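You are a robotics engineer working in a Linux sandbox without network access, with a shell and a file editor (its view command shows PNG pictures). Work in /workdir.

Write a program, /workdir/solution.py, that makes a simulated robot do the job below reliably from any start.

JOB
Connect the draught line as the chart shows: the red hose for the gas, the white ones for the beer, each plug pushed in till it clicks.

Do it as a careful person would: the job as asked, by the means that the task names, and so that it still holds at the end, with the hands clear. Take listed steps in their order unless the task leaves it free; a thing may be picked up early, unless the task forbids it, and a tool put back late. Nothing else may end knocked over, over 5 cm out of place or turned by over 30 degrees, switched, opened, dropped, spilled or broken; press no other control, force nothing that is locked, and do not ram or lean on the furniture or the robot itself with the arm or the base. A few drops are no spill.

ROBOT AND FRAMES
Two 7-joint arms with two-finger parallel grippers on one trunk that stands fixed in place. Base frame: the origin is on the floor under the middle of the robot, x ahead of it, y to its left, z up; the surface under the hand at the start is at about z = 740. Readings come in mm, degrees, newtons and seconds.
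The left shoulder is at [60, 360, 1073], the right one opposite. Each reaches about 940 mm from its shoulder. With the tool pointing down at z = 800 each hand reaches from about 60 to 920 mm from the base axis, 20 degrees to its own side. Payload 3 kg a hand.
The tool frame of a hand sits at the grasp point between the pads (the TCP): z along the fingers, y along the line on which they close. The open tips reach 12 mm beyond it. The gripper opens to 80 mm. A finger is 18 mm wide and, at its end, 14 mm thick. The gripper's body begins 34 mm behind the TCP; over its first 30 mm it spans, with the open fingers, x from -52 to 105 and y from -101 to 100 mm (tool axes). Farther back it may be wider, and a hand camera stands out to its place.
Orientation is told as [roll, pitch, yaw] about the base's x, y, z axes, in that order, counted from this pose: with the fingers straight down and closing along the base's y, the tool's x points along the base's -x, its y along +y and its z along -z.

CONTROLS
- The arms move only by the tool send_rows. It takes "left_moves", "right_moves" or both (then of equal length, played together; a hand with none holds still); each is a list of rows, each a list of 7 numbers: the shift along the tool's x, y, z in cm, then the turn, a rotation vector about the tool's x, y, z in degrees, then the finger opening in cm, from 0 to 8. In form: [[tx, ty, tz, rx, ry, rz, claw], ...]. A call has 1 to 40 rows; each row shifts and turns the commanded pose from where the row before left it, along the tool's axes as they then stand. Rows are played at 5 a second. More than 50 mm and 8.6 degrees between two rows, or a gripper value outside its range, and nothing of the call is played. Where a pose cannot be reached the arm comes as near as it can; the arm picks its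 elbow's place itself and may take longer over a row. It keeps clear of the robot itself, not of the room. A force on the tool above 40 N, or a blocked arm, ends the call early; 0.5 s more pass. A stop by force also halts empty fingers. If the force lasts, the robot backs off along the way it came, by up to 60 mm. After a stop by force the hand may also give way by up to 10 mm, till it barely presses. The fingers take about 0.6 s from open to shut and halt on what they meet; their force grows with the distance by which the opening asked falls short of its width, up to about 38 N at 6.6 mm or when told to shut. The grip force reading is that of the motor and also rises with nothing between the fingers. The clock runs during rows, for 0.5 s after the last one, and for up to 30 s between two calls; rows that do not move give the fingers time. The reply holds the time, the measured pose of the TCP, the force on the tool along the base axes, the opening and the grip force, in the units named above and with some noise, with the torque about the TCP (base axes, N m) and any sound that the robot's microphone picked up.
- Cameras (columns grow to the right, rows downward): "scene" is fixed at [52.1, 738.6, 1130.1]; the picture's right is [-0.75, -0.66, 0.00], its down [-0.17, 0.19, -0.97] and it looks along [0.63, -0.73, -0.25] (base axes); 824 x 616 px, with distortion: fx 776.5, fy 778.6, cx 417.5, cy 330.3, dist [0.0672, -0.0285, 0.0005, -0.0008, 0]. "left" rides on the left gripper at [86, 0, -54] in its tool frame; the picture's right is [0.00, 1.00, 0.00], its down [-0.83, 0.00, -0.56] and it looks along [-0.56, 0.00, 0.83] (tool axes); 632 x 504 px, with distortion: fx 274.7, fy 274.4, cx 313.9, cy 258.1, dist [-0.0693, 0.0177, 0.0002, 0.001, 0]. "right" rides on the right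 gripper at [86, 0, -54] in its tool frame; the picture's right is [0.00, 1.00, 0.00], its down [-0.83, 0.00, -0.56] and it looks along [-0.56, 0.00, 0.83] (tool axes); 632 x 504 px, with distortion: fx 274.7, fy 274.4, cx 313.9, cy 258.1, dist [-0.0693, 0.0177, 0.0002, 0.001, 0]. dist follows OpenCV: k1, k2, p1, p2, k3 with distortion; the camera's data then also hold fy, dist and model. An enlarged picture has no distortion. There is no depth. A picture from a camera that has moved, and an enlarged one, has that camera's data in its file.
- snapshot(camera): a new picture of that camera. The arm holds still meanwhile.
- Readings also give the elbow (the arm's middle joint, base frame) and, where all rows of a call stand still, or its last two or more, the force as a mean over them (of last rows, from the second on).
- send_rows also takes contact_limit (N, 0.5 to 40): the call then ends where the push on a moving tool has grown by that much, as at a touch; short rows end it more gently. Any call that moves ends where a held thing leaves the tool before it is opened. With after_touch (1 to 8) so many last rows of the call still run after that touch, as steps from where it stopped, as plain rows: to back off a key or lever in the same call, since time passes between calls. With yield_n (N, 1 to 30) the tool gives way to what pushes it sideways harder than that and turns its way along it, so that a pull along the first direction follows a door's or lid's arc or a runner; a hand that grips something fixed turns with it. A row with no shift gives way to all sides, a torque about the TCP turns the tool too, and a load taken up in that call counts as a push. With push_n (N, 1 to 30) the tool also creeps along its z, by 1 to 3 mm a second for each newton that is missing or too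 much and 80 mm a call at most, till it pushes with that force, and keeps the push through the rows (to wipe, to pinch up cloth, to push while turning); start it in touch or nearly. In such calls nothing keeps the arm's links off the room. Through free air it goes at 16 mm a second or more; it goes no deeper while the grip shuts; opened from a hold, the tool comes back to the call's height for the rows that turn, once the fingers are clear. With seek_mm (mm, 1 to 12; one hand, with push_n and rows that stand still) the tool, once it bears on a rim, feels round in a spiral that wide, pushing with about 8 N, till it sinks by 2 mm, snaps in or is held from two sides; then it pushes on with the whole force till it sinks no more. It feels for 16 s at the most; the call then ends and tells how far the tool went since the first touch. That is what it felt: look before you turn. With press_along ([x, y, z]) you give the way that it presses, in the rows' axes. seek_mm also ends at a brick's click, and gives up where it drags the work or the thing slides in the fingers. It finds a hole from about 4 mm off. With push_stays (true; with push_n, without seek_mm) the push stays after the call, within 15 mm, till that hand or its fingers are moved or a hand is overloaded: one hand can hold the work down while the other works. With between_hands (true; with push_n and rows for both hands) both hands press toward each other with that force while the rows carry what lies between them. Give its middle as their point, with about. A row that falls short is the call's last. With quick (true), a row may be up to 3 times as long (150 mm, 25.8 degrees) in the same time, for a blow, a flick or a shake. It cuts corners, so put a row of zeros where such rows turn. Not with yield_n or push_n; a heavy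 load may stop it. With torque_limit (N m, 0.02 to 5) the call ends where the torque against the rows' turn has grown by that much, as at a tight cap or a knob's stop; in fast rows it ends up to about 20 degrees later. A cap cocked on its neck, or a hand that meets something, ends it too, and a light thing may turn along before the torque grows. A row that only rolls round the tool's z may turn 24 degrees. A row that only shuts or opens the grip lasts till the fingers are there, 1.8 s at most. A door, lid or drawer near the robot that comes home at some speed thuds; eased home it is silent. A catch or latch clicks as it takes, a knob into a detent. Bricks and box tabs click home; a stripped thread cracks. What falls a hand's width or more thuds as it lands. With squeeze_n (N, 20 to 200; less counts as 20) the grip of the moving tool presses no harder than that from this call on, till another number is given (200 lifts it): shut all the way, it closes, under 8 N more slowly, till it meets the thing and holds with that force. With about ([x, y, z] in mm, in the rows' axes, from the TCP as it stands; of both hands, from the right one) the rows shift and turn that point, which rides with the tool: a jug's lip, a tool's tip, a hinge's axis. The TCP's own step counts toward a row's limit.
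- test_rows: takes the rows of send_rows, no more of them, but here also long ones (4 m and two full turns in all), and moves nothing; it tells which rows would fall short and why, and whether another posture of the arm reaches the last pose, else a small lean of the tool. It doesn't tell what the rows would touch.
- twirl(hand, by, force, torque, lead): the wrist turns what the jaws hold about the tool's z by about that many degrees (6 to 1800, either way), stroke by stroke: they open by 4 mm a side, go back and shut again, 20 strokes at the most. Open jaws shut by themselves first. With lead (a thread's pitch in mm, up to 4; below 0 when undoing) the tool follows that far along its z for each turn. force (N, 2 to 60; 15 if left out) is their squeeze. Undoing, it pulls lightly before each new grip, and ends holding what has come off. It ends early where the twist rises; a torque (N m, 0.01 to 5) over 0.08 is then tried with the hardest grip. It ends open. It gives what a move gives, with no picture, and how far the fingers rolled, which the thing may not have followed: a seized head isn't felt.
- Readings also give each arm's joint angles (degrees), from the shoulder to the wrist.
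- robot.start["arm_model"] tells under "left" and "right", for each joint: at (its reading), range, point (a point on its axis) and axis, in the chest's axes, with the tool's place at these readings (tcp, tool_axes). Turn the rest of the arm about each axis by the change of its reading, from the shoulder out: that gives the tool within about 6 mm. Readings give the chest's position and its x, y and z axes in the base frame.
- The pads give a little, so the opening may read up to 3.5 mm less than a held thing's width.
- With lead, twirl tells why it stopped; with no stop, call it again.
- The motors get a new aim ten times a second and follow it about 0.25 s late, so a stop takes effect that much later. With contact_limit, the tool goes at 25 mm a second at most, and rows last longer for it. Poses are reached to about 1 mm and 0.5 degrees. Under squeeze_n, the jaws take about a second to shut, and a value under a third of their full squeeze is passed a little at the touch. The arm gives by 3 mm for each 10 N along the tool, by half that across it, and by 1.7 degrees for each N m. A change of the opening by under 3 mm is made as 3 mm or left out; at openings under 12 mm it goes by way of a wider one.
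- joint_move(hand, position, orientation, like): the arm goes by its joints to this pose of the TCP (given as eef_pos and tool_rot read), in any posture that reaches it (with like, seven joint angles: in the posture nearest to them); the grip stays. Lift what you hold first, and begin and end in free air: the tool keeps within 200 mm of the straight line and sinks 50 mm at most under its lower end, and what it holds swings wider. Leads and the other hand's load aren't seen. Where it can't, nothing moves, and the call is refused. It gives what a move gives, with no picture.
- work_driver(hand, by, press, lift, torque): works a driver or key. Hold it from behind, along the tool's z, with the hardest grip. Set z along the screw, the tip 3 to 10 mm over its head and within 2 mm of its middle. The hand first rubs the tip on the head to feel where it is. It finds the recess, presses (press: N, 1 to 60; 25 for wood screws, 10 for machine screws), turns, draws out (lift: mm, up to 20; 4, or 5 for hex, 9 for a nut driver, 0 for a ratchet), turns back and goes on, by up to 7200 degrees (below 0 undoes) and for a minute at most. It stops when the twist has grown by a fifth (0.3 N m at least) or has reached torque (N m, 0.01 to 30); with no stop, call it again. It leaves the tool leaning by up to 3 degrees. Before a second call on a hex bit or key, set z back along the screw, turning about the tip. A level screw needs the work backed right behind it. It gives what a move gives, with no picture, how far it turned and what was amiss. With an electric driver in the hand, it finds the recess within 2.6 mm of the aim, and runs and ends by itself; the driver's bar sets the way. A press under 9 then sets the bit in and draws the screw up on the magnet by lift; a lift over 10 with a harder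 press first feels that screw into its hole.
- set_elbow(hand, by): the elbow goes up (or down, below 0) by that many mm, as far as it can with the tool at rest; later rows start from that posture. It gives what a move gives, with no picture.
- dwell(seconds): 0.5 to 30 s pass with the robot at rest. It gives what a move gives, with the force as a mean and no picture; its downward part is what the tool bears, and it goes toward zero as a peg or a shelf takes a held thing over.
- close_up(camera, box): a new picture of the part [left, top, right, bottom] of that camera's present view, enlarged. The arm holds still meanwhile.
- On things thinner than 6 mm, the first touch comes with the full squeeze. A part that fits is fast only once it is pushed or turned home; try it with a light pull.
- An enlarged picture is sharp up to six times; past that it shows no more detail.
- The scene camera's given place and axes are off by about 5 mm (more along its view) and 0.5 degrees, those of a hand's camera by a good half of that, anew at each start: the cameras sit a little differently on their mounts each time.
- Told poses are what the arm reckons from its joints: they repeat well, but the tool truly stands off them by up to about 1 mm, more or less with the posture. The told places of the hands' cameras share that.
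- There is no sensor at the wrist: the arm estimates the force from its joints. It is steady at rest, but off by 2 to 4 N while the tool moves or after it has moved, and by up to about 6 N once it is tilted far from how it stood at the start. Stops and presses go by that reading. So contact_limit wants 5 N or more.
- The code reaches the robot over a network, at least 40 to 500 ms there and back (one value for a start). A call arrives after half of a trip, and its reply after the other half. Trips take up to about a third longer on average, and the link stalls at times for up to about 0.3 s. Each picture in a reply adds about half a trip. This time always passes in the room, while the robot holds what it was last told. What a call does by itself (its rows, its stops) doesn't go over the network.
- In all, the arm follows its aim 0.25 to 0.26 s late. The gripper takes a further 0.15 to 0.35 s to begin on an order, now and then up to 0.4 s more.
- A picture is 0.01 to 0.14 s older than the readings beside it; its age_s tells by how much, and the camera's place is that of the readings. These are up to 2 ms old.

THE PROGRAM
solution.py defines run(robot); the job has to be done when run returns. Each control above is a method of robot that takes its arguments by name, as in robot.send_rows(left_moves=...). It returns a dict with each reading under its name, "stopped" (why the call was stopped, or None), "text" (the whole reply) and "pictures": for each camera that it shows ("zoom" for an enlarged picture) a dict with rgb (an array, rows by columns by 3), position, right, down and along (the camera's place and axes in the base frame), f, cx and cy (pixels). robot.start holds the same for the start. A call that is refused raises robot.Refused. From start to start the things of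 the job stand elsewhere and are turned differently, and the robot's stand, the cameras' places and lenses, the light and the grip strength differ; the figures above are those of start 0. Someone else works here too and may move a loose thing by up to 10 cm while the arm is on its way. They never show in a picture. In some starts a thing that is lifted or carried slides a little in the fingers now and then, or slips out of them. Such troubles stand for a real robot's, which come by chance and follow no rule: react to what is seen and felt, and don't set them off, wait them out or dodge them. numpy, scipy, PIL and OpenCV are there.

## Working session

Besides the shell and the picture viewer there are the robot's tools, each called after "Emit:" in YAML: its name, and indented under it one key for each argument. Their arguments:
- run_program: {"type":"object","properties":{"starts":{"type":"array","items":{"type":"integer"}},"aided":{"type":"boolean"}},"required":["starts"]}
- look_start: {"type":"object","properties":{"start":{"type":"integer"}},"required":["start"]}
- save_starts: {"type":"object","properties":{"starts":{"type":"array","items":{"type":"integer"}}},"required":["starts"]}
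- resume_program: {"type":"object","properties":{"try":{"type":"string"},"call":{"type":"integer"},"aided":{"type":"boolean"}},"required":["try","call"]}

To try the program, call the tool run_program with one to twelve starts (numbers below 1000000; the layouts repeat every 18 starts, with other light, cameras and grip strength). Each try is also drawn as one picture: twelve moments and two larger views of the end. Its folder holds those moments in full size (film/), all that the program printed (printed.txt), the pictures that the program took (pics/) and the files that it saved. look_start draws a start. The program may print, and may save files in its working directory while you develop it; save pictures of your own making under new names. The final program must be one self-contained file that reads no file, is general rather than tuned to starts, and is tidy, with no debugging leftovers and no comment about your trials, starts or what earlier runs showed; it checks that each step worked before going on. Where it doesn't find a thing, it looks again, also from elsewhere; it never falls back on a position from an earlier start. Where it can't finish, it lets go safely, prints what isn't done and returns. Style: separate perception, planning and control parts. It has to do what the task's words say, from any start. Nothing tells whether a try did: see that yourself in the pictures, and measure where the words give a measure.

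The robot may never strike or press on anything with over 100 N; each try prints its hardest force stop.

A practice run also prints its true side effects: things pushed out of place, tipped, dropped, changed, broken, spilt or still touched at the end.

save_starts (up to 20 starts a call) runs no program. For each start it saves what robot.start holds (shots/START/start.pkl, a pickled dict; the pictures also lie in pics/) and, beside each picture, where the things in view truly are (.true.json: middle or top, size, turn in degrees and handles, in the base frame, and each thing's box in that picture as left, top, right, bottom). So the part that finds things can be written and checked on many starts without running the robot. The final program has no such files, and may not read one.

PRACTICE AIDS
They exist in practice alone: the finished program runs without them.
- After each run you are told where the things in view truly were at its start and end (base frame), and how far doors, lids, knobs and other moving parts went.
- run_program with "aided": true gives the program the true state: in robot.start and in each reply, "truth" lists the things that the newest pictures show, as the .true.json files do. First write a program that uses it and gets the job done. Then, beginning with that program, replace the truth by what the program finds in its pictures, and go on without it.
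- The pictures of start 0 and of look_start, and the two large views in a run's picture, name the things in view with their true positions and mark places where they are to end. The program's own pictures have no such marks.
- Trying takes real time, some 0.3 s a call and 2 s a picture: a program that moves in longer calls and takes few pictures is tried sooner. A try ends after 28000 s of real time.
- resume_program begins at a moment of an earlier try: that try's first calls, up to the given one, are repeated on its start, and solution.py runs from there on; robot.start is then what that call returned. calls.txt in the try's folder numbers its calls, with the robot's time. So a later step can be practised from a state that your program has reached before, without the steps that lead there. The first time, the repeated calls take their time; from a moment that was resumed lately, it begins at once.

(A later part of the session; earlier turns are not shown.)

```bash
cd /workdir; wc -l parts/*; cat parts/00_head.py parts/30_planning.py
```

```text
    86 parts/00_head.py
   587 parts/20_perception.py
   843 parts/30_planning.py
   338 parts/40_control.py
   163 parts/50_job.py
  2017 total
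"""Connect the draught line as the chart on the wall shows.

Perception finds the sockets, the plugs and the run of each hose with the hand cameras.
Planning picks the next plug to push in, or a hose to pull clear, with a model of the hand
and of a hose that slides on the bench. Control carries that out and checks it.
Lengths are in mm and angles in degrees, in the base frame, unless said otherwise.
"""
import copy
import functools
import itertools
import re
from collections import Counter
from dataclasses import dataclass, field, replace

import cv2
import numpy as np
from scipy import ndimage, optimize
from scipy.spatial import cKDTree
from scipy.spatial.transform import Rotation

CHART = (("red", "CO2 OUT", "KEG GAS"),
         ("white", "KEG BEER", "FILTER IN"),
         ("white", "FILTER OUT", "COOLER IN"),
         ("white", "COOLER OUT", "TAP IN"))
# An appliance is known by its colour and its number of sockets; they are named left to right.
PORTS = {("black", 1): ("CO2 OUT",),
         ("black", 2): ("KEG GAS", "KEG BEER"),
         ("red", 2): ("COOLER IN", "COOLER OUT"),
         ("blue", 2): ("FILTER IN", "FILTER OUT"),
         ("wood", 1): ("TAP IN",)}
COLOUR_OF = {port: colour for colour, *ports in CHART for port in ports}
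MATE_OF = {a: b for _, *ports in CHART for a, b in (ports, ports[::-1])}

BENCH_Z = 740.0
RING_RADII = (7.6, 11.0)    # the grey ring round a socket
# A plug is measured along its axis from the middle of its eight-sided body.
PLUG_HALF = 13.0            # half the body's length
PLUG_RADIUS = 8.3
PLUG_TIP = 29.0             # end of the metal stem
PLUG_TAIL = 24.0            # end of the collar, where the hose begins
HOSE_RADIUS = 3.0
HOSE_LENGTH = 434.0         # from collar to collar
DROOP = 250.0               # length of hose that hangs clear of the bench behind a socket

X, Y, Z = np.eye(3)
FINGERS_DOWN = np.diag([-1.0, 1.0, -1.0])


class Trouble(Exception):
    """A step did not work out."""


def ramp(value, low, high):
    return np.clip((value - low) / (high - low), 0.0, 1.0)


def heading(yaw):
    """Level unit vector(s) for a yaw."""
    a = np.radians(yaw)
    return np.stack([np.cos(a), np.sin(a), np.zeros_like(a)], axis=-1)


def yaw_of(v):
    return np.degrees(np.arctan2(v[..., 1], v[..., 0]))


def wrap(angle):
    return (angle + 180.0) % 360.0 - 180.0


def hand_axes(yaw, tilt=0.0, roll=0.0):
    """Tool axes with the fingers tilted toward `yaw` and rolled about that direction."""
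    angles = np.stack(np.broadcast_arrays(yaw, roll, np.negative(tilt)), axis=-1)
    turn = Rotation.from_euler("ZXY", angles.reshape(-1, 3), degrees=True).as_matrix()
    return turn.reshape(angles.shape + (3,)) @ FINGERS_DOWN


def arc_lengths(points):
    return np.r_[0.0, np.cumsum(np.linalg.norm(np.diff(points, axis=0), axis=1))]


def along_curve(points, at):
    """The points of a polyline at the given arc lengths."""
    s = arc_lengths(points)
    return np.stack([np.interp(at, s, c) for c in points.T], axis=-1)



# ---------------------------------------------------------------------------------------------
# Planning
# ---------------------------------------------------------------------------------------------

# --- The arm and the hand ---

class Arm:
    """Kinematics of one arm, from the model that the robot tells."""
    FLANGE, WRIST_OFFSET = 207.0, 88.0

    def __init__(self, start, side):
        model, chest = start["arm_model"][side], np.array(start["chest position"])
        self.sign = 1 if side == "right" else -1
        self.home, self.ranges = np.array(model["at"], float), np.array(model["range"], float)
        self.points, self.tcp = np.array(model["point"]) + chest, np.array(model["tcp"]) + chest
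        self.joint_axes = np.array(model["axis"]) / np.linalg.norm(model["axis"], axis=1, keepdims=True)
        self.tool_axes = np.array(model["tool_axes"], float).T

    def swing(self, places):
        return self.sign * yaw_of(places - self.points[0])

    def within_range(self, yaws):
        """The same yaws, wound the way that the wrist can turn."""
        return wrap(yaws - 75 * self.sign) + 75 * self.sign

    def safe_tilt(self, places, yaws):
        """The most that the hand may tilt without lining up with the forearm, which flips the wrist."""
        way = places - self.points[0]
        lean = (np.hypot(way[..., 0], way[..., 1]) - 300) / 9.5
        return lean - 10 + 0.35 * np.abs(wrap(yaws - yaw_of(way)))

    def strain(self, places, axes, yaws):
        """A quick guess at how hard poses are to reach: 0 is easy, 1 and more is out of range."""
        flange = places - self.FLANGE * axes[..., 2]
        way = np.einsum("...i,...ij->...j", self.points[0] - flange, axes)
        span = np.hypot(np.hypot(way[..., 0], way[..., 1]) - self.WRIST_OFFSET, way[..., 2])
        twist = np.abs(self.swing(places) - self.sign * yaws - self.ranges[6].mean()) - np.ptp(self.ranges[6]) / 2
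        return np.maximum.reduce([0 * span, (span - 640) / 65, (300 - span) / 85, (twist + 55) / 45])

    def forward(self, posture):
        turns = Rotation.from_rotvec(self.joint_axes * (posture - self.home)[:, None], degrees=True).as_matrix()
        turn, shift = np.eye(3), np.zeros(3)
        for joint, point in zip(turns, self.points):
            turn, shift = turn @ joint, shift + turn @ (point - joint @ point)
        return turn @ self.tcp + shift, turn @ self.tool_axes

    def posture(self, place, axes, yaw):
        """Joint angles for a pose, with the elbow as upright as may be, and by how much they miss it."""
        def residuals(posture):
            tcp, tool_axes = self.forward(posture)
            return np.r_[place - tcp, 200 * (axes - tool_axes).ravel(), 0.03 * posture[2], 0.01 * posture[4]]

        low, high = self.ranges[:, 0] + 4, self.ranges[:, 1] - 4
        swing = self.swing(place)
        guess = np.clip([swing, 20, 0, 110, 0, 50, swing - self.sign * yaw], low + 1, high - 1)
        fit = optimize.least_squares(residuals, guess, bounds=(low, high), ftol=1e-3, max_nfev=30)
        return fit.x, np.linalg.norm(fit.fun[:-2])


def box(middle, half, lean=0.0):
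    return np.array(middle, float), np.array(half, float), Rotation.from_euler("y", lean, degrees=True).as_matrix()


CAMERA_BOX = box((92.5, 0, -69), (12.5, 13, 15), -34)
HAND_BOXES = (box((0, 0, -40), (13, 101, 6)),              # underside of the body
              box((0, 0, -73), (22, 101, 28)),             # body
              box((-37, 0, -66), (15, 15, 22)),            # bracket on its front
              box((0, 0, -165), (46, 46, 55)),             # wrist
              CAMERA_BOX)
HAND_CORNERS = np.concatenate([middle + (np.array(list(itertools.product((-1, 1), repeat=3))) * half) @ lean.T
                               for middle, half, lean in HAND_BOXES])
FINGER_TIP, FINGER_HALF_WIDTH, FINGER_THICKNESS = 12.5, 9.0, 14.0
CLUTTER_TOP = BENCH_Z + 175


def finger_box(opening):
    """The space that the open fingers take or close on."""
    return box((0, 0, FINGER_TIP - 27), (FINGER_HALF_WIDTH, opening / 2 + FINGER_THICKNESS, 27))


def gap_to_balls(boxes, places, axes, balls):
    """Least gap between boxes in the tool frame and balls (x, y, z, radius), for each pose."""
    local = np.float32(balls[..., :3] - places[..., None, :]) @ np.float32(axes)
    gaps = []
    for middle, half, lean in boxes:
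        beyond = np.abs((local - np.float32(middle)) @ np.float32(lean)) - np.float32(half)
        gaps.append(np.linalg.norm(np.maximum(beyond, 0), axis=-1) + np.minimum(beyond.max(axis=-1), 0))
    return (np.min(gaps, axis=0) - balls[..., 3]).min(axis=-1, initial=100.0)


def plug_balls(end):
    along = np.array([-28.0, -19.0, -9.0, 0.0, 9.0, 18.0, 25.0])
    return np.c_[end.centre + np.outer(along, heading(end.yaw)), [3.0, 5.0, 9.0, 9.0, 9.0, 4.0, 4.0]]


def hose_balls(hose):
    points = along_curve(hose.points, np.arange(0, arc_lengths(hose.points)[-1], 8.0))
    return np.concatenate([np.c_[points, np.full(len(points), HOSE_RADIUS)]]
                          + [plug_balls(end) for end in hose.ends if end and not end.port])


def plan_view(*balls):
    """A function that tells how far points are from the nearest ball as seen from above, up to 60 mm."""
    tree = cKDTree(np.concatenate([np.zeros((0, 4)), *balls])[:, :2])
    return lambda points: np.minimum(tree.query(points[..., :2], distance_upper_bound=60)[0], 60)


@dataclass
class Scene:
    """What the last look at the bench showed."""
    sockets: dict
    area: tuple
    hoses: list
    taken: tuple
    strays: np.ndarray

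    @property
    def face_x(self):
        return min(place[0] for place in self.sockets.values())

    def inside(self, points):
        """How far points are from the open edges of the bench."""
        return np.minimum(points[..., 0] - self.area[0], points[..., 1] - self.area[1])

    def firm_gap(self, places, axes, face=True):
        """Least gap between the hand and what does not give: appliances, seated plugs, things at the side."""
        corners = places[..., None, :] + HAND_CORNERS @ np.swapaxes(axes, -1, -2)
        taper = 0.3 * np.maximum(corners[..., 2] - (BENCH_Z + 100), 0)
        gap = np.maximum(self.area[2] + taper - corners[..., 1], corners[..., 2] - CLUTTER_TOP)
        if face:
            gap = np.minimum(gap, self.face_x - corners[..., 0])
        seated = np.reshape([plug_balls(seated_end(p, self.sockets[p]))[:5] for p in self.taken], (-1, 4))
        return np.minimum(gap.min(axis=-1), gap_to_balls(HAND_BOXES + (finger_box(PLUG_OPENING),), places, axes, seated))


# --- A hose that slides on the bench ---

LINKS = np.r_[PLUG_TIP + PLUG_TAIL, np.full(20, HOSE_LENGTH / 20), PLUG_TIP + PLUG_TAIL]
STATIONS = np.r_[0.0, np.cumsum(LINKS)]
PLUG_LINKS = (0, len(LINKS) - 1)
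FRICTION = np.r_[160.0, 170.0, LINKS[2:-1], 170.0, 160.0]    # on each node, that of 1 mm of hose being 1
STIFFNESS = 230.0 ** 3                                       # against bending, in the same units
BALL_STATIONS = np.linspace(4, STATIONS[-1] - 4, 55)
BALL_SHARES = np.array([np.interp(BALL_STATIONS, STATIONS, row) for row in np.eye(len(STATIONS))]).T
BALL_RADII = np.where(np.abs(np.minimum(BALL_STATIONS, BALL_STATIONS[::-1]) - PLUG_TIP) < PLUG_HALF, 9.0, 4.0)


def chain_of(hose):
    """The hose from above as a chain of LINKS from tip to tip; a stretch out of sight goes on straight."""
    points = hose.points[:, :2]
    first, last = hose.ends
    if last is None:
        onward = heading(yaw_of(points[-1] - points[-min(4, len(points))]))[:2]
        points = np.r_[points, [points[-1] + onward * max(HOSE_LENGTH - arc_lengths(points)[-1], 1.0)]]
    else:
        onward = heading(last.yaw)[:2]
    nodes = along_curve(points, np.linspace(0, arc_lengths(points)[-1], len(LINKS) - 1))
    return np.r_[[nodes[0] + LINKS[0] * heading(first.yaw)[:2]], nodes, [nodes[-1] + LINKS[-1] * onward]]


def link_yaws(chains):
    return np.degrees(np.unwrap(np.radians(yaw_of(np.diff(chains, axis=-2)))))


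def chain_balls(chains, link=None):
    """Balls along chains that lie on the bench, leaving out those near `link`."""
    kept = np.full(len(BALL_STATIONS), True)
    if link is not None:
        kept = (BALL_STATIONS < STATIONS[link] - 45) | (BALL_STATIONS > STATIONS[link + 1] + 45)
    places = BALL_SHARES[kept] @ chains
    return np.concatenate([places, np.broadcast_to(np.c_[BENCH_Z + BALL_RADII, BALL_RADII][kept], places.shape)], axis=-1)


def from_tip(chains, link):
    """The chains in the order that ends with the plug at `link`."""
    return chains if link else chains[..., ::-1, :]


def plug_poses(chains, link, back=0.0):
    """x, y and yaw of a point so far behind the middle of the plug at `link`."""
    tail, tip = np.moveaxis(from_tip(chains, link)[..., -2:, :], -2, 0)
    return np.concatenate([tip + (tail - tip) * (PLUG_TIP + back) / LINKS[0], yaw_of(tip - tail)[..., None]], axis=-1)


def laid_down(tips, yaws, turns):
    """Chains as a hanging hose comes to lie, from the held plug's tip on: two legs and a bend of `turns`."""
    middles = (STATIONS[1:] + STATIONS[:-1]) / 2
    bow, bend = ramp(middles, 50, 110), ramp(middles, STATIONS[-1] / 2 - 50, STATIONS[-1] / 2 + 50)
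    angles = yaws[:, None] + 180 + np.outer(turns, bend) + np.outer(7 * np.sign(turns), bend - bow)
    links = LINKS[:, None] * heading(angles)[..., :2]
    return np.cumsum(np.concatenate([tips[:, None], links], axis=1), axis=1)


def self_gap(chains):
    """How near the two halves of each chain come to each other."""
    places, third = BALL_SHARES @ chains, len(BALL_STATIONS) * 2 // 5
    return np.linalg.norm(places[..., :third, None, :] - places[..., None, -third:, :], axis=-1).min(axis=(-2, -1))


def slide(chain, friction, pinned, targets, walls, stiffness):
    """Slow motion of a springy chain with dry friction, for a batch of moves.

    At rest the chain makes a half turn. `pinned` (step, move, node) tells which nodes follow
    `targets`; no node passes its greatest x and y in `walls`. Returns the nodes after each step.
    """
    count = len(LINKS)
    angles = np.radians(link_yaws(chain))
    state = np.tile(np.r_[chain[0], angles], (pinned.shape[1], 1))
    turn = angles[-1] - angles[0]
    rest = np.r_[0.0, 0.0, angles + np.linspace(0, np.copysign(np.pi, turn) - turn, count)]
    bends = np.c_[np.zeros((count - 1, 2)), np.diff(np.eye(count), axis=0)]
    springs = np.r_[2.0, np.ones(count - 3), 2.0] / LINKS[1]
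    bending = np.reshape(stiffness, (-1, 1, 1)) * (bends.T * springs @ bends)
    moved_first = np.r_[0, 0, 1:count + 1]
    shared_first = np.maximum.outer(moved_first, moved_first)
    diagonal = np.arange(2, count + 2)

    def unfold():
        links = LINKS[:, None] * np.stack([np.cos(state[:, 2:]), np.sin(state[:, 2:])], axis=-1)
        return np.cumsum(np.concatenate([state[:, None, :2], links], axis=1), axis=1), links

    def beyond(values):
        return np.cumsum(values[:, ::-1], axis=1)[:, ::-1]

    nodes, links = unfold()
    slip, history = np.ones(pinned.shape[1:]), []
    for drag, pins, target, wall in zip(friction, pinned, targets, walls):
        before = nodes
        goal = np.where(pins[..., None], target, before)
        for _ in range(4):
            hold = np.where(pins, 3e4, drag / np.maximum(slip, 0.1))[..., None]
            contact = 1000.0 * (nodes > wall)
            force = beyond(hold * (goal - nodes) + contact * (wall - nodes))[:, moved_first]
            weight = beyond(hold + contact)
            lever = np.concatenate([np.broadcast_to(np.eye(2), (len(state), 2, 2)), links[..., ::-1] * [-1, 1]], axis=1)
            system = bending + sum(lever[:, :, None, c] * lever[:, None, :, c] * weight[:, shared_first, c] for c in (0, 1))
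            system[:, diagonal, diagonal] += 200.0 + np.clip((force[:, 2:] * links).sum(axis=2), 0, 1e6)
< truncated lines 333-682 >
...  + 2.0 * self.covered(self.chain) * ramp(self.to_upper(places).min(axis=1), 25, 8))
        cost += BLOCKED * len(self.linked)
        if grips[0].kind == PULL:       # a hose that is wound round the fingers would be lifted with them
            at_hand = np.abs(np.arange(len(LINKS) - 1) + 0.5 - [[grip.link] for grip in grips]) < 2
            cost += 1.5 * ramp((bends[STEPS // 4] * at_hand).sum(axis=1), 80, 140)
        return history[-1], cost

    def hoisted(self, grips, goals, springiness):
        """The chains that hoisting leaves, and the cost of their landing on something."""
        turn = np.diff(link_yaws(self.chain)).sum()
        turns = np.sign([-turn if grip.link else turn for grip in grips]) * (157 - 28 * np.log(springiness))
        yaws = goals[:, 2] + [plug_poses(self.chain, grip.link)[2] - grip.start[2] for grip in grips]
        tips = goals[:, :2] + np.array([[PLUG_TIP + grip.back] for grip in grips]) * heading(yaws)[:, :2]
        chains = laid_down(tips, yaws, turns)
        balls = BALL_SHARES @ chains
        touch_down = (BALL_STATIONS < 60) | (BALL_STATIONS > STATIONS[-1] - 110)
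        walls = np.minimum(self.scene.face_x - balls[..., 0], self.scene.area[2] - balls[..., 1]).min(axis=1)
        cost = (BLOCKED * ramp(self.to_lying(balls[:, touch_down]).min(axis=1), 26, 8) + shortfall(walls, 40, 15)
                + 2.0 * ramp(self.to_hanging(balls).min(axis=1), 25, 5) + BLOCKED * ramp(np.abs(yaws), 110, 140))
        return np.where([[[grip.link > 0]] for grip in grips], chains[:, ::-1], chains), cost

    def hand_cost(self, grips, places, axes, yaws):
        """Cost of the hand's own way: its length, its room and the strain on the arm."""
        kind = grips[0].kind
        cost = np.linalg.norm(np.diff(places, axis=1), axis=2).sum(axis=1) / 1500 + np.abs(np.diff(yaws)).sum(axis=1) / 800
        for side, arm in self.arms.items():
            rows = [k for k, grip in enumerate(grips) if grip.side == side]
            cost[rows] += 0.5 * strain_cost(arm.strain(places[rows], axes[rows], yaws[rows]).max(axis=1))
        places, axes, yaws = places[:, 1::2], axes[:, 1::2], yaws[:, 1::2]
        gaps = self.scene.firm_gap(places, axes)
        cost += 0.5 * ramp(gaps, 20, 4).mean(axis=1) + BARRED * (gaps.min(axis=1) < 3)
        if kind == INSERT:
            tips = places[..., 0] + np.array([[PLUG_TIP + grip.back] for grip in grips]) * heading(yaws)[..., 0]
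            return cost + 2.0 * ramp(tips[:, 3:].max(axis=1), self.scene.face_x - RUN_UP + 3, self.scene.face_x - 15)
        fingers = (finger_box(max(grip.opening for grip in grips)),)
        cost += shortfall(gap_to_balls(fingers, places, axes, self.fixed).min(axis=1), 8, -2, BARRED)
        if kind == RAKE:
            return cost + 0.6 * ramp(gap_to_balls((CAMERA_BOX,), places, axes, self.others).min(axis=1), 3, -5)
        ends, tilts = np.c_[places[:, -1, :2], yaws[:, -1]], np.array([grip.tilt for grip in grips])
        return cost + self.room_cost(ends, tilts, PLUG_OPENING, np.zeros((0, 4)))

    # How it can go on

    def plug_cost(self, chains, link, port, second):
        """Least cost of taking up a plug from where the model puts it, which is only roughly right."""
        return np.min([costs for _, _, costs in self.plug_options(chains, link, port, second, spare=20.0)], axis=0)

    def hoist_cost(self, chains):
        return BLOCKED * self.covered(chains) + np.min(
            [self.room_cost(plug_poses(chains, link), 0.0, PLUG_OPENING, chain_balls(chains, link), spare=30.0)
             for link in self.loose], axis=0)

    def second_cost(self, grips, chains):
        """Cost of getting at the other plug once the first is in."""
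        cost = np.zeros(len(grips))
        for link, port in {(grip.link, grip.port) for grip in grips}:
            rows = [k for k, grip in enumerate(grips) if (grip.link, grip.port) == (link, port)]
            best = self.plug_cost(chains[rows], PLUG_LINKS[link == 0], MATE_OF[port], True)
            to_face = self.scene.face_x - chains[rows, 0 if link else -1, 0]
            cost[rows] = np.minimum(best, 2.2 + 0.2 * best) + 2.0 * ramp(to_face, 60, 10)
        return cost

    def goal_cost(self, chains):
        """Cost of plugging in a hose that is left like that."""
        if self.seated:
            return self.plug_cost(chains, *self.loose, *self.ports, True)
        costs = []
        for link, port in itertools.product(self.loose, self.ports):
            poses, socket = plug_poses(chains, link), self.scene.sockets[port]
            toward_mate = np.sign(self.scene.sockets[MATE_OF[port]][1] - socket[1])
            later = self.plug_cost(chains, PLUG_LINKS[link == 0], MATE_OF[port], True)
            off = poses - [socket[0] - 130, socket[1] + 50 * toward_mate, 0.0]
            costs.append(self.plug_cost(chains, link, port, False) + 0.3 * np.minimum(later, BLOCKED)
                         + np.linalg.norm(off / [150, 150, 100], axis=1))
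        return np.min(costs, axis=0) + 0.3 * self.overlap(chains)

    def overlap(self, chains):
        """Cost of leaving the hose on a loose one."""
        near = [ramp(distance(BALL_SHARES @ chains), 22, 6) for distance in self.movable.values()]
        return sum(0.8 * n.max(axis=1) + 0.03 * n.sum(axis=1) for n in near)

    def outlook(self, grips, chains):
        """Cost of going on from where each move leaves the hose."""
        kind = grips[0].kind
        if kind == INSERT and self.seated:
            return 0.0
        cost = self.peril(chains) * (1.0 if kind == HOIST else 0.5) + 2 * BLOCKED * ramp(self_gap(chains), 24, 4)
        if kind == INSERT:
            return cost + self.second_cost(grips, chains) + self.covered(self.chain) * self.covered(chains)
        if kind == HOIST:
            return cost + self.goal_cost(chains)
        direct = self.goal_cost(chains) + self.covered(chains)
        return cost + (direct if self.seated else np.minimum(direct, 1.5 + self.hoist_cost(chains)))

    # The search

    def judge(self, trials, springiness):
        """The cost of each (grip, controls) and the chain that it leaves."""
        grips, controls = [grip for grip, _ in trials], np.array([controls for _, controls in trials])
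        kind = grips[0].kind
        places, axes, yaws = path_poses(grips, controls)
        if kind == HOIST:
            chains, cost = self.hoisted(grips, controls[:, 3], springiness)
        else:
            chains, cost = self.dragged(grips, places, yaws, springiness)
        idle = 2.0 * ramp(np.linalg.norm(chains - self.chain, axis=2).max(axis=1), 40, 10)
        return (cost + idle + [grip.cost for grip in grips] + self.hand_cost(grips, places, axes, yaws)
                + self.outlook(grips, chains)), chains

    def varied(self, grip, controls, amount):
        spread = np.array([30, 0, 0] if grip.kind == RAKE else [60, 70, 35])
        if grip.kind == INSERT:
            return controls + amount * self.random.normal(0, np.outer([0, 1, 1, 0], spread))
        bulge = np.outer([0, 0.3, 0.3, 0], spread) * (grip.kind != RAKE)
        return controls + amount * (np.outer(np.linspace(0, 1, 4), self.random.normal(0, spread)) + self.random.normal(0, bulge))

    def first_guess(self, grip):
        if grip.kind == HOIST:
            front, right, left = self.scene.area
            goal = self.random.uniform([front + 30, right + 50, -110], [self.scene.face_x - 70, left - 70, 110])
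            controls = np.linspace(grip.start, goal + Z * (grip.start[2] - plug_poses(self.chain, grip.link)[2]), 4)
            controls[1:3, 0] = self.scene.face_x - 170
            return controls
        if grip.kind == INSERT:
            goal = np.r_[socket_pose(self.scene.sockets[grip.port], grip.port, grip.roll, -RUN_UP)[0][:2], 0.0]
            controls = np.linspace(grip.start, goal, 4) - np.outer([0, 30, 30, 0], X)
        else:
            controls = np.linspace(grip.start, grip.start - (60 if grip.kind == RAKE else 20) * X, 4)
        return self.varied(grip, controls, self.random.uniform(0.3, 1.3))

    def reachable(self, grip, controls):
        poses = [(*floor_poses(grip.start, grip.tilt), grip.start[2]), *zip(*path_of(grip, controls, 2))]
        if grip.kind == INSERT:
            poses.append((*socket_pose(self.scene.sockets[grip.port], grip.port, grip.roll, HOME + 6), 0.0))
        else:
            poses.append((*floor_poses(controls[3], grip.tilt), controls[3, 2]))
        return all(self.arms[grip.side].posture(*pose)[1] < 2 for pose in poses)

    def failure_cost(self, grip):
        """Cost of trying again where grips have failed, the more so in the very same way."""
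        here = [old for old in self.failed if np.linalg.norm(old.start[:2] - grip.start[:2]) < 10]
        alike = [old for old in here if old.side == grip.side and abs(old.start[2] - grip.start[2]) < 15]
        return 0.4 * len(here) ** 2 + 0.5 * len(alike) ** 2

    def search(self, grips, draws, amounts):
        """Moves with the grips, best first: random curves, then variations of the best by `amounts`."""
        grips = [replace(grip, cost=grip.cost + self.failure_cost(grip)) for grip in grips if grip.cost < 2 * BLOCKED]
        if not grips:
            return []
        chance = np.exp(-2.0 * np.array([grip.cost for grip in grips]))
        drawn = [grips[k] for k in self.random.choice(len(grips), draws, p=chance / chance.sum())]
        trials = [(grip, self.first_guess(grip)) for grip in drawn]
        for amount in (*amounts, None):
            best = [trials[k] for k in np.argsort(self.judge(trials, 1.0)[0])[:draws // 12]]
            trials = best + [(grip, self.varied(grip, controls, amount)) for grip, controls in best for _ in range(6) if amount]
        costs, chains = self.judge(best * 3, np.repeat([1.0, 0.6, 1.6], len(best)))
        costs = costs.reshape(3, -1).mean(axis=0)
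        return [Move(self.hose, *best[k], costs[k], chains[k]) for k in np.argsort(costs) if costs[k] < BARRED]

    def first_reachable(self, moves, count):
        return list(itertools.islice((move for move in moves if self.reachable(move.grip, move.controls)), count))

    def insertions(self):
        return self.first_reachable(self.search(self.insert_grips(), 48 if self.seated else 120, (0.4, 0.2)), 1)

    def shifts(self):
        """The best hoists, and unless those are easy, pulls and rakes."""
        moves = []
        if not self.seated:
            caught = self.hose.beneath or None in self.hose.ends or self.scene.inside(self.chain).min() < -40
            cost = sum(0.7 * times + BLOCKED * (other not in self.linked) for other, times in self.hose.beneath.items())
            grips = [replace(grip, arch=ARCH * bool(caught)) for grip in self.plug_grips(HOIST, cost)]
            moves = self.first_reachable(self.search(grips, 720, (0.4, 0.25, 0.15)), 3)
        if not moves or moves[0].grip.cost > 1.0:
            grips = itertools.chain(self.plug_grips(PULL), self.stretch_grips())
            others = self.search(grips, 240, (0.45, 0.25)) + self.search(self.rake_grips(), 96, (0.5,))
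            moves += self.first_reachable(sorted(others, key=lambda move: move.cost), 3)
        return moves

    def sequel_cost(self, move):
        """Cost of the best insertion after a shift, or of hoisting the hose first."""
        later = copy.copy(self)
        later.chain = move.outcome
        if move.grip.kind == HOIST:
            later.to_upper = plan_view()
        costs = [sequel.cost for sequel in later.search(later.insert_grips(), 36, (0.3,))] + [2 * BLOCKED + 1]
        if move.grip.kind != HOIST and not self.seated:
            costs.append(2.5 + self.hoist_cost(move.outcome[None])[0])
        return min(costs)


class Clearer(Planner):
    """Searches for the best move that takes a loose hose off the others and out of the way of `line`."""

    def goal_cost(self, chains):
        return 0.5 * fencing(self.scene, self.line, chains) + 2.0 * self.overlap(chains) + self.hoist_cost(chains)


def open_tasks(scene):
    """(hose, line, delay) for each way of going on.

    A begun hose comes first. The lines cross, and plugs lie freest if they are laid from the right.
    """
    def middle(line):
        return np.mean([scene.sockets[port][1] for port in line])

    for colour in ("red", "white"):
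        lines = sorted((tuple(line) for c, *line in CHART if c == colour), key=middle)
        fresh = [line for line in lines if not set(line) & set(scene.taken)]
        for hose in (hose for hose in scene.hoses if hose.colour == colour):
            if not hose.ports:
                yield from ((hose, line, 6.0 + 3.5 * k) for k, line in enumerate(fresh))
            elif len(hose.ports) == 1 and MATE_OF[hose.ports[0]] not in scene.taken:
                yield hose, next(line for line in lines if hose.ports[0] in line), 0.0


def choose_move(scene, arms, failed, spent, random):
    """The best next move: with a hose whose turn it is, or with one that is in the way of that.

    `spent` counts the moves toward each line since the last click: they make a risky insertion,
    or another line, more welcome.
    """
    def hindrances(hose, line):
        """The cost of going on with each other loose hose where it is."""
        return {other: fencing(scene, line, chain_of(other)) + 2 * BLOCKED * (other in hose.beneath)
                for other in scene.hoses if other is not hose and not other.ports}

    def least_cost(task):
        hose, line, delay = task
        return delay + 0.6 * spent[line] + 1.0 + sum(min(cost, 4.0) for cost in hindrances(hose, line).values())

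    def offers(hose, line):
        """(cost, move) of the ways to get on with a hose."""
        planner, hindering = Planner(scene, hose, line, arms, failed, random), hindrances(hose, line)
        if not planner.ports:
            return []
        shift_cost = 0.2 + 0.4 * spent[line]
        unsure = hose.ports and hose.colour == "white" and hose.certainty < 6 - spent[line]
        found = [] if unsure else [(move.cost, move) for move in planner.insertions()]
        if not found or found[0][0] > 1.2 + shift_cost:
            found += [(move.cost + shift_cost + planner.sequel_cost(move), move) for move in planner.shifts()]
        for other, cost in hindering.items():
            if cost > 4.0:
                found += [(move.cost + shift_cost + 3.5 - cost, move)
                          for move in Clearer(scene, other, line, arms, failed, random).shifts()]
        return [(cost + sum(hindering.values()), move) for cost, move in found]

    best = None
    for hose, line, delay in sorted(open_tasks(scene), key=least_cost):
        if best and best.cost < least_cost((hose, line, delay)) + 0.5:
            break
        for cost, move in offers(hose, line):
            move = replace(move, cost=cost + delay + 0.6 * spent[line], line=line)
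            best = move if best is None or move.cost < best.cost else best
    return best
```

```bash
cd /workdir; cat parts/50_job.py; cat dev/wrap.py dev/show2.py
```

```text
# ---------------------------------------------------------------------------------------------
# The job
# ---------------------------------------------------------------------------------------------

# Views of the sockets, as for the right hand: offset along the row, distance, yaw, tilt, roll.
SOCKET_VIEWS = ((-20, 270, 0, 25, 0), (-50, 260, -30, 22, 0), (110, 260, 0, 28, 0),
                (80, 280, 35, 22, 0), (100, 280, 0, 12, 22), (0, 280, 0, 12, -22))
ROW_LENGTH = 340.0          # roughly, from the filter to the middle of the other half of the row
SURVEY_TILT = -8.0
SURVEY_OFFSETS = (0, 70, -70, 130, -130)    # tried in turn while no move is found
MOST_MOVES = 50


class Job:
    def __init__(self, robot):
        self.hands = {side: Hand(robot, side) for side in ("left", "right")}
        self.hand = self.hands["right"]
        self.random = np.random.default_rng(0)
        self.sockets = {}       # as each arm reckons them
        self.clicked = []       # the ports in which a plug has clicked
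        self.scene = None

    def use(self, side):
        """Make that hand the working one; the other gets out of its way."""
        self.hands["left" if side == "right" else "right"].park()
        self.hand = self.hands[side]
        self.hand.rise()
        return self.hand

    def find_sockets(self):
        for x, y in ((450, -150), (520, -60), (420, -260), (450, -150)):
            try:
                hand = self.use("right")
                hand.jump(np.array([x, y, BENCH_Z + 340.0]), FINGERS_DOWN, 0.0)
                rough = find_filter(hand.look())
                if rough is None:
                    raise Trouble("the filter is not in view")
                views = {side: self.view_sockets(side, rough) for side in ("right", "left")}
                self.sockets, mounts = measure_sockets(views, {s: h.mount for s, h in self.hands.items()}, rough[0])
            except Trouble as trouble:
                print("Looking again:", trouble)
            else:
                for side, hand in self.hands.items():
                    hand.mount = mounts[side]
                return
        raise Trouble("the sockets were not found")

    def view_sockets(self, side, rough):
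        hand, views = self.use(side), []
        sign = hand.arm.sign
        for offset, distance, yaw, tilt, roll in SOCKET_VIEWS:
            target = np.array([rough[0], rough[1] + ROW_LENGTH * (side == "left") + sign * offset, BENCH_Z + 50])
            sight = hand_axes(sign * yaw, tilt, sign * roll) @ [-0.45, 0.0, 0.893]
            hand.place_camera(target - distance * sight, sign * yaw, tilt, sign * roll)
            views.append(hand.look())
        return views

    def look_down(self, eye):
        """Put the working hand's camera at `eye`, or the other's if that is a stretch for it."""
        axes = hand_axes(0.0, SURVEY_TILT)

        def effort(side):
            strain = self.hands[side].arm.strain(eye - axes @ CAMERA_MOUNT[:3], axes, 0.0)
            return max(strain, 0.9), side != self.hand.side

        hand = self.use(min(self.hands, key=effort))
        hand.place_camera(eye, 0.0, SURVEY_TILT)
        return hand

    def survey(self, aside):
        """Look down on the bench, from so far `aside` of its middle, and trace the hoses."""
        places = np.array(list(self.sockets["right"].values()))
        face_x, middle = places[:, 0].mean(), (places[:, 1].min() + places[:, 1].max()) / 2
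        hand = self.look_down(np.array([face_x - 215, middle + aside, BENCH_Z + 420]))
        sockets = self.sockets[hand.side]
        tiles = [hand.look(np.c_[grid((face_x - 340, face_x + 25), middle + np.array(ys)), np.full(4, BENCH_Z)])
                 for ys in ((-385, 12), (-12, 390))]
        bench = BenchMap(tiles, face_x, (middle - 395, middle + 395))
        area = self.scene.area if self.scene else bench.free_area()
        seated = [seated_end(port, sockets[port]) for port in self.clicked]
        seated = [end for end in seated if bench.holds_plug(end, COLOUR_OF[end.port])]
        hoses = []
        for colour in ("red", "white"):
            ends = [end for end in seated if COLOUR_OF[end.port] == colour] + find_plugs(bench, colour, seated)
            hoses += trace_hoses(bench, colour, ends, area, self.scene.hoses if self.scene else [])
        note_crossings(bench, hoses)
        self.scene = Scene(sockets, area, hoses, tuple(end.port for end in seated), find_strays(bench, hoses, area))

    def missing(self):
        """The lines of the chart that the last look does not show as connected."""
        if self.scene is None:
            return [ports for _, *ports in CHART]
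        astray = {port for hose in self.scene.hoses for port in hose.ports
                  if hose.certainty > 10 and len(hose.ports) == 2 and MATE_OF[port] not in hose.ports}
        return [ports for _, *ports in CHART if not set(ports) <= set(self.scene.taken) - astray]

    def carry_out(self, move):
        grip = move.grip
        hand = self.use(grip.side)
        try:
            (place, axes), plug = aim(hand, self.scene, move)
            route = pick_route(hand, self.scene, move, (place, axes))
            lower(hand, place, axes)
            if grip.kind != RAKE:
                take_hold(hand, grip)
            tip = plug and (plug.tip - hand.position) @ hand.axes * [1, 0, 1]
            try:
                carry(hand, route, grip)
                if grip.kind == INSERT:
                    plug_in(hand, self.sockets[grip.side][grip.port], grip, tip)
                    self.clicked = [port for port in self.clicked if port != grip.port] + [grip.port]
            except Trouble:
                carry_back(hand, route)
                raise
        finally:
            let_go(hand, grip)

    def connect(self):
        arms = {side: hand.arm for side, hand in self.hands.items()}
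        failed, spent, idle = [], Counter(), 0
        for _ in range(MOST_MOVES):
            try:
                self.survey(aside=SURVEY_OFFSETS[idle])
                if not self.missing():
                    return
                move = choose_move(self.scene, arms, failed, spent, self.random)
            except Trouble as trouble:
                print("Looking again:", trouble)
                move = None
            idle = 0 if move else idle + 1
            if idle == len(SURVEY_OFFSETS):
                return
            if move:
                spent[move.line] += 1
                try:
                    self.carry_out(move)
                except Trouble as trouble:
                    print("Trying anew:", trouble)
                    failed.append(move.grip)
                else:
                    if move.grip.kind == INSERT:
                        spent.clear()

    def finish(self):
        for hand in self.hands.values():
            hand.park()


def run(robot):
    job = Job(robot)
    try:
        job.find_sockets()
        job.connect()
    except (Trouble, robot.Refused) as trouble:
        print("Giving up:", trouble)
    job.finish()
    missing = job.missing()
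    for first, second in missing:
        print(f"Not done: {first} to {second}")
    if not missing:
        print("All four lines are connected.")


# ===== dev wrapper =====
import pickle, time, traceback, builtins
np.set_printoptions(precision=1, suppress=True, linewidth=200)
LOG = open('log.txt', 'w'); REC = []
def log(*a): LOG.write(' '.join(map(str, a)) + '\n'); LOG.flush()
def print(*a): log('PRINT', *a); builtins.print(*a) if not str(a[0]).startswith('Trying') else None
_note = Hand.note
def note(self, r):
    _note(self, r)
    extra = [l for l in r['text'].split('\n') if not l.startswith(('t:', 'left_', 'right_', 'chest', 'left joints', 'right joints'))]
    log('  ', r.get('t'), self.side[0], self.position, r[self.side + '_tool_rot'], 'F', r[self.side + '_force'], 'w', self.width, 'J', [int(a) for a in r[self.side + '_joint angles']], *extra)
Hand.note = note
_BM = BenchMap.__init__
def bm(self, tiles, *a):
    _BM(self, tiles, *a); REC.append(('bench', [(t.picture, t.tool_position, t.tool_axes) for t in tiles], a))
BenchMap.__init__ = bm
_survey = Job.survey
def survey(self, **k):
    _survey(self, **k); s = self.scene
    REC.append(('scene', dict(sockets=s.sockets, area=s.area, taken=s.taken, mount=self.hand.mount, plugged=list(self.clicked), strays=s.strays, beneath=[[s.hoses.index(u) for u in h.beneath.elements()] for h in s.hoses], hoses=[(h.colour, [e and vars(e) for e in h.ends], h.points, h.certainty) for h in s.hoses])))
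    log('SCENE', s.taken, [(h.colour[0], h.ports, int(arc_lengths(h.points)[-1]), int(h.certainty), h.ends[1] is not None, [s.hoses.index(u) for u in h.beneath.elements()]) for h in s.hoses], 'strays', len(s.strays))
Job.survey = survey
_co = Job.carry_out
def co(self, m):
    g = m.grip; rec = dict(hose=[h is m.hose for h in self.scene.hoses].index(True), grip=vars(g), controls=m.controls, cost=m.cost, outcome=m.outcome, ok=False)
    REC.append(('move', rec)); log('MOVE', g.kind, m.hose.colour, g.side, g.port, 'link', g.link, g.start, 'cost %.2f %.2f' % (m.cost, g.cost), m.controls[3])
    _co(self, m); rec['ok'] = True
Job.carry_out = co
_fp = fit_plug
def fit_plug(views, colour, guess, search):
    p, q = _fp(views, colour, guess, search); REC.append(('fit', [(v.picture, v.tool_position, v.tool_axes) for v in views], colour, vars(guess), vars(p), q)); log('   FIT', p.centre, round(p.yaw, 1), 'pitch %.1f' % p.pitch, 'from', guess.centre, round(guess.yaw, 1), 'q %.2f' % q); return p, q
_fs = find_stretch
def find_stretch(view, colour, place, yaw):
    r = _fs(view, colour, place, yaw); log('   STRETCH', place, r); REC.append(('stretch', (view.picture, view.tool_position, view.tool_axes), colour, place, yaw)); return r
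_ir = Hand.in_reach
def ir(self, *p):
    r = _ir(self, *p); log('   TEST', len(p), r); return r
Hand.in_reach = ir
MOST_MOVES = 32
_run = run
def run(robot):
    t0 = time.process_time()
    try: _run(robot)
    except Exception: log(traceback.format_exc()); builtins.print(traceback.format_exc()[-600:])
    pickle.dump(dict(start={k: v for k, v in robot.start.items() if k != 'pictures'}, rec=REC), open('rec.pkl', 'wb'))
    builtins.print(''.join(dict(insert='I',pull='p',hoist='h',rake='r')[r[1]['grip']['kind']] + ('' if r[1]['ok'] else '!') for r in REC if r[0] == 'move'), 'cpu', int(time.process_time() - t0))
# compact montage: show2.py run k k k ... (or a-b)
__name__='x';exec(open('/workdir/dev/show.py').read())
st,O=load('runs/'+sys.argv[1]);K=[]
for a in sys.argv[2:]: K+=list(range(int(a.split('-')[0]),int(a.split('-')[-1])+1))
ims=[]
for k in K:
    if k>=len(O): continue
    o=O[k];b=bench_of(o);s=o['scene'];im=draw(b,s.hoses,[e for h in s.hoses for e in h.ends if e],s.area).copy()
    for u in b.pixel(s.strays).astype(int).tolist() if len(s.strays) else (): cv2.circle(im,u,2,(0,128,255),-1)
    if o['move']: im[:60]=0;draw_move(b,im,o['move']);im[60:90]=im[5:35]
    cv2.putText(im,'%d %s %s'%(k,'' if o.get('ok',True) else 'FAIL',''.join('%d<%d '%(i,s.hoses.index(u)) for i,h in enumerate(s.hoses) for u in h.beneath)),(430,84),0,.7,(0,255,255),2)
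    ims.append(im[60:425,30:])
n=len(ims);mont(ims,'view/m.png',2 if n<=4 else 3,scale=1 if n<=4 else .66)
```

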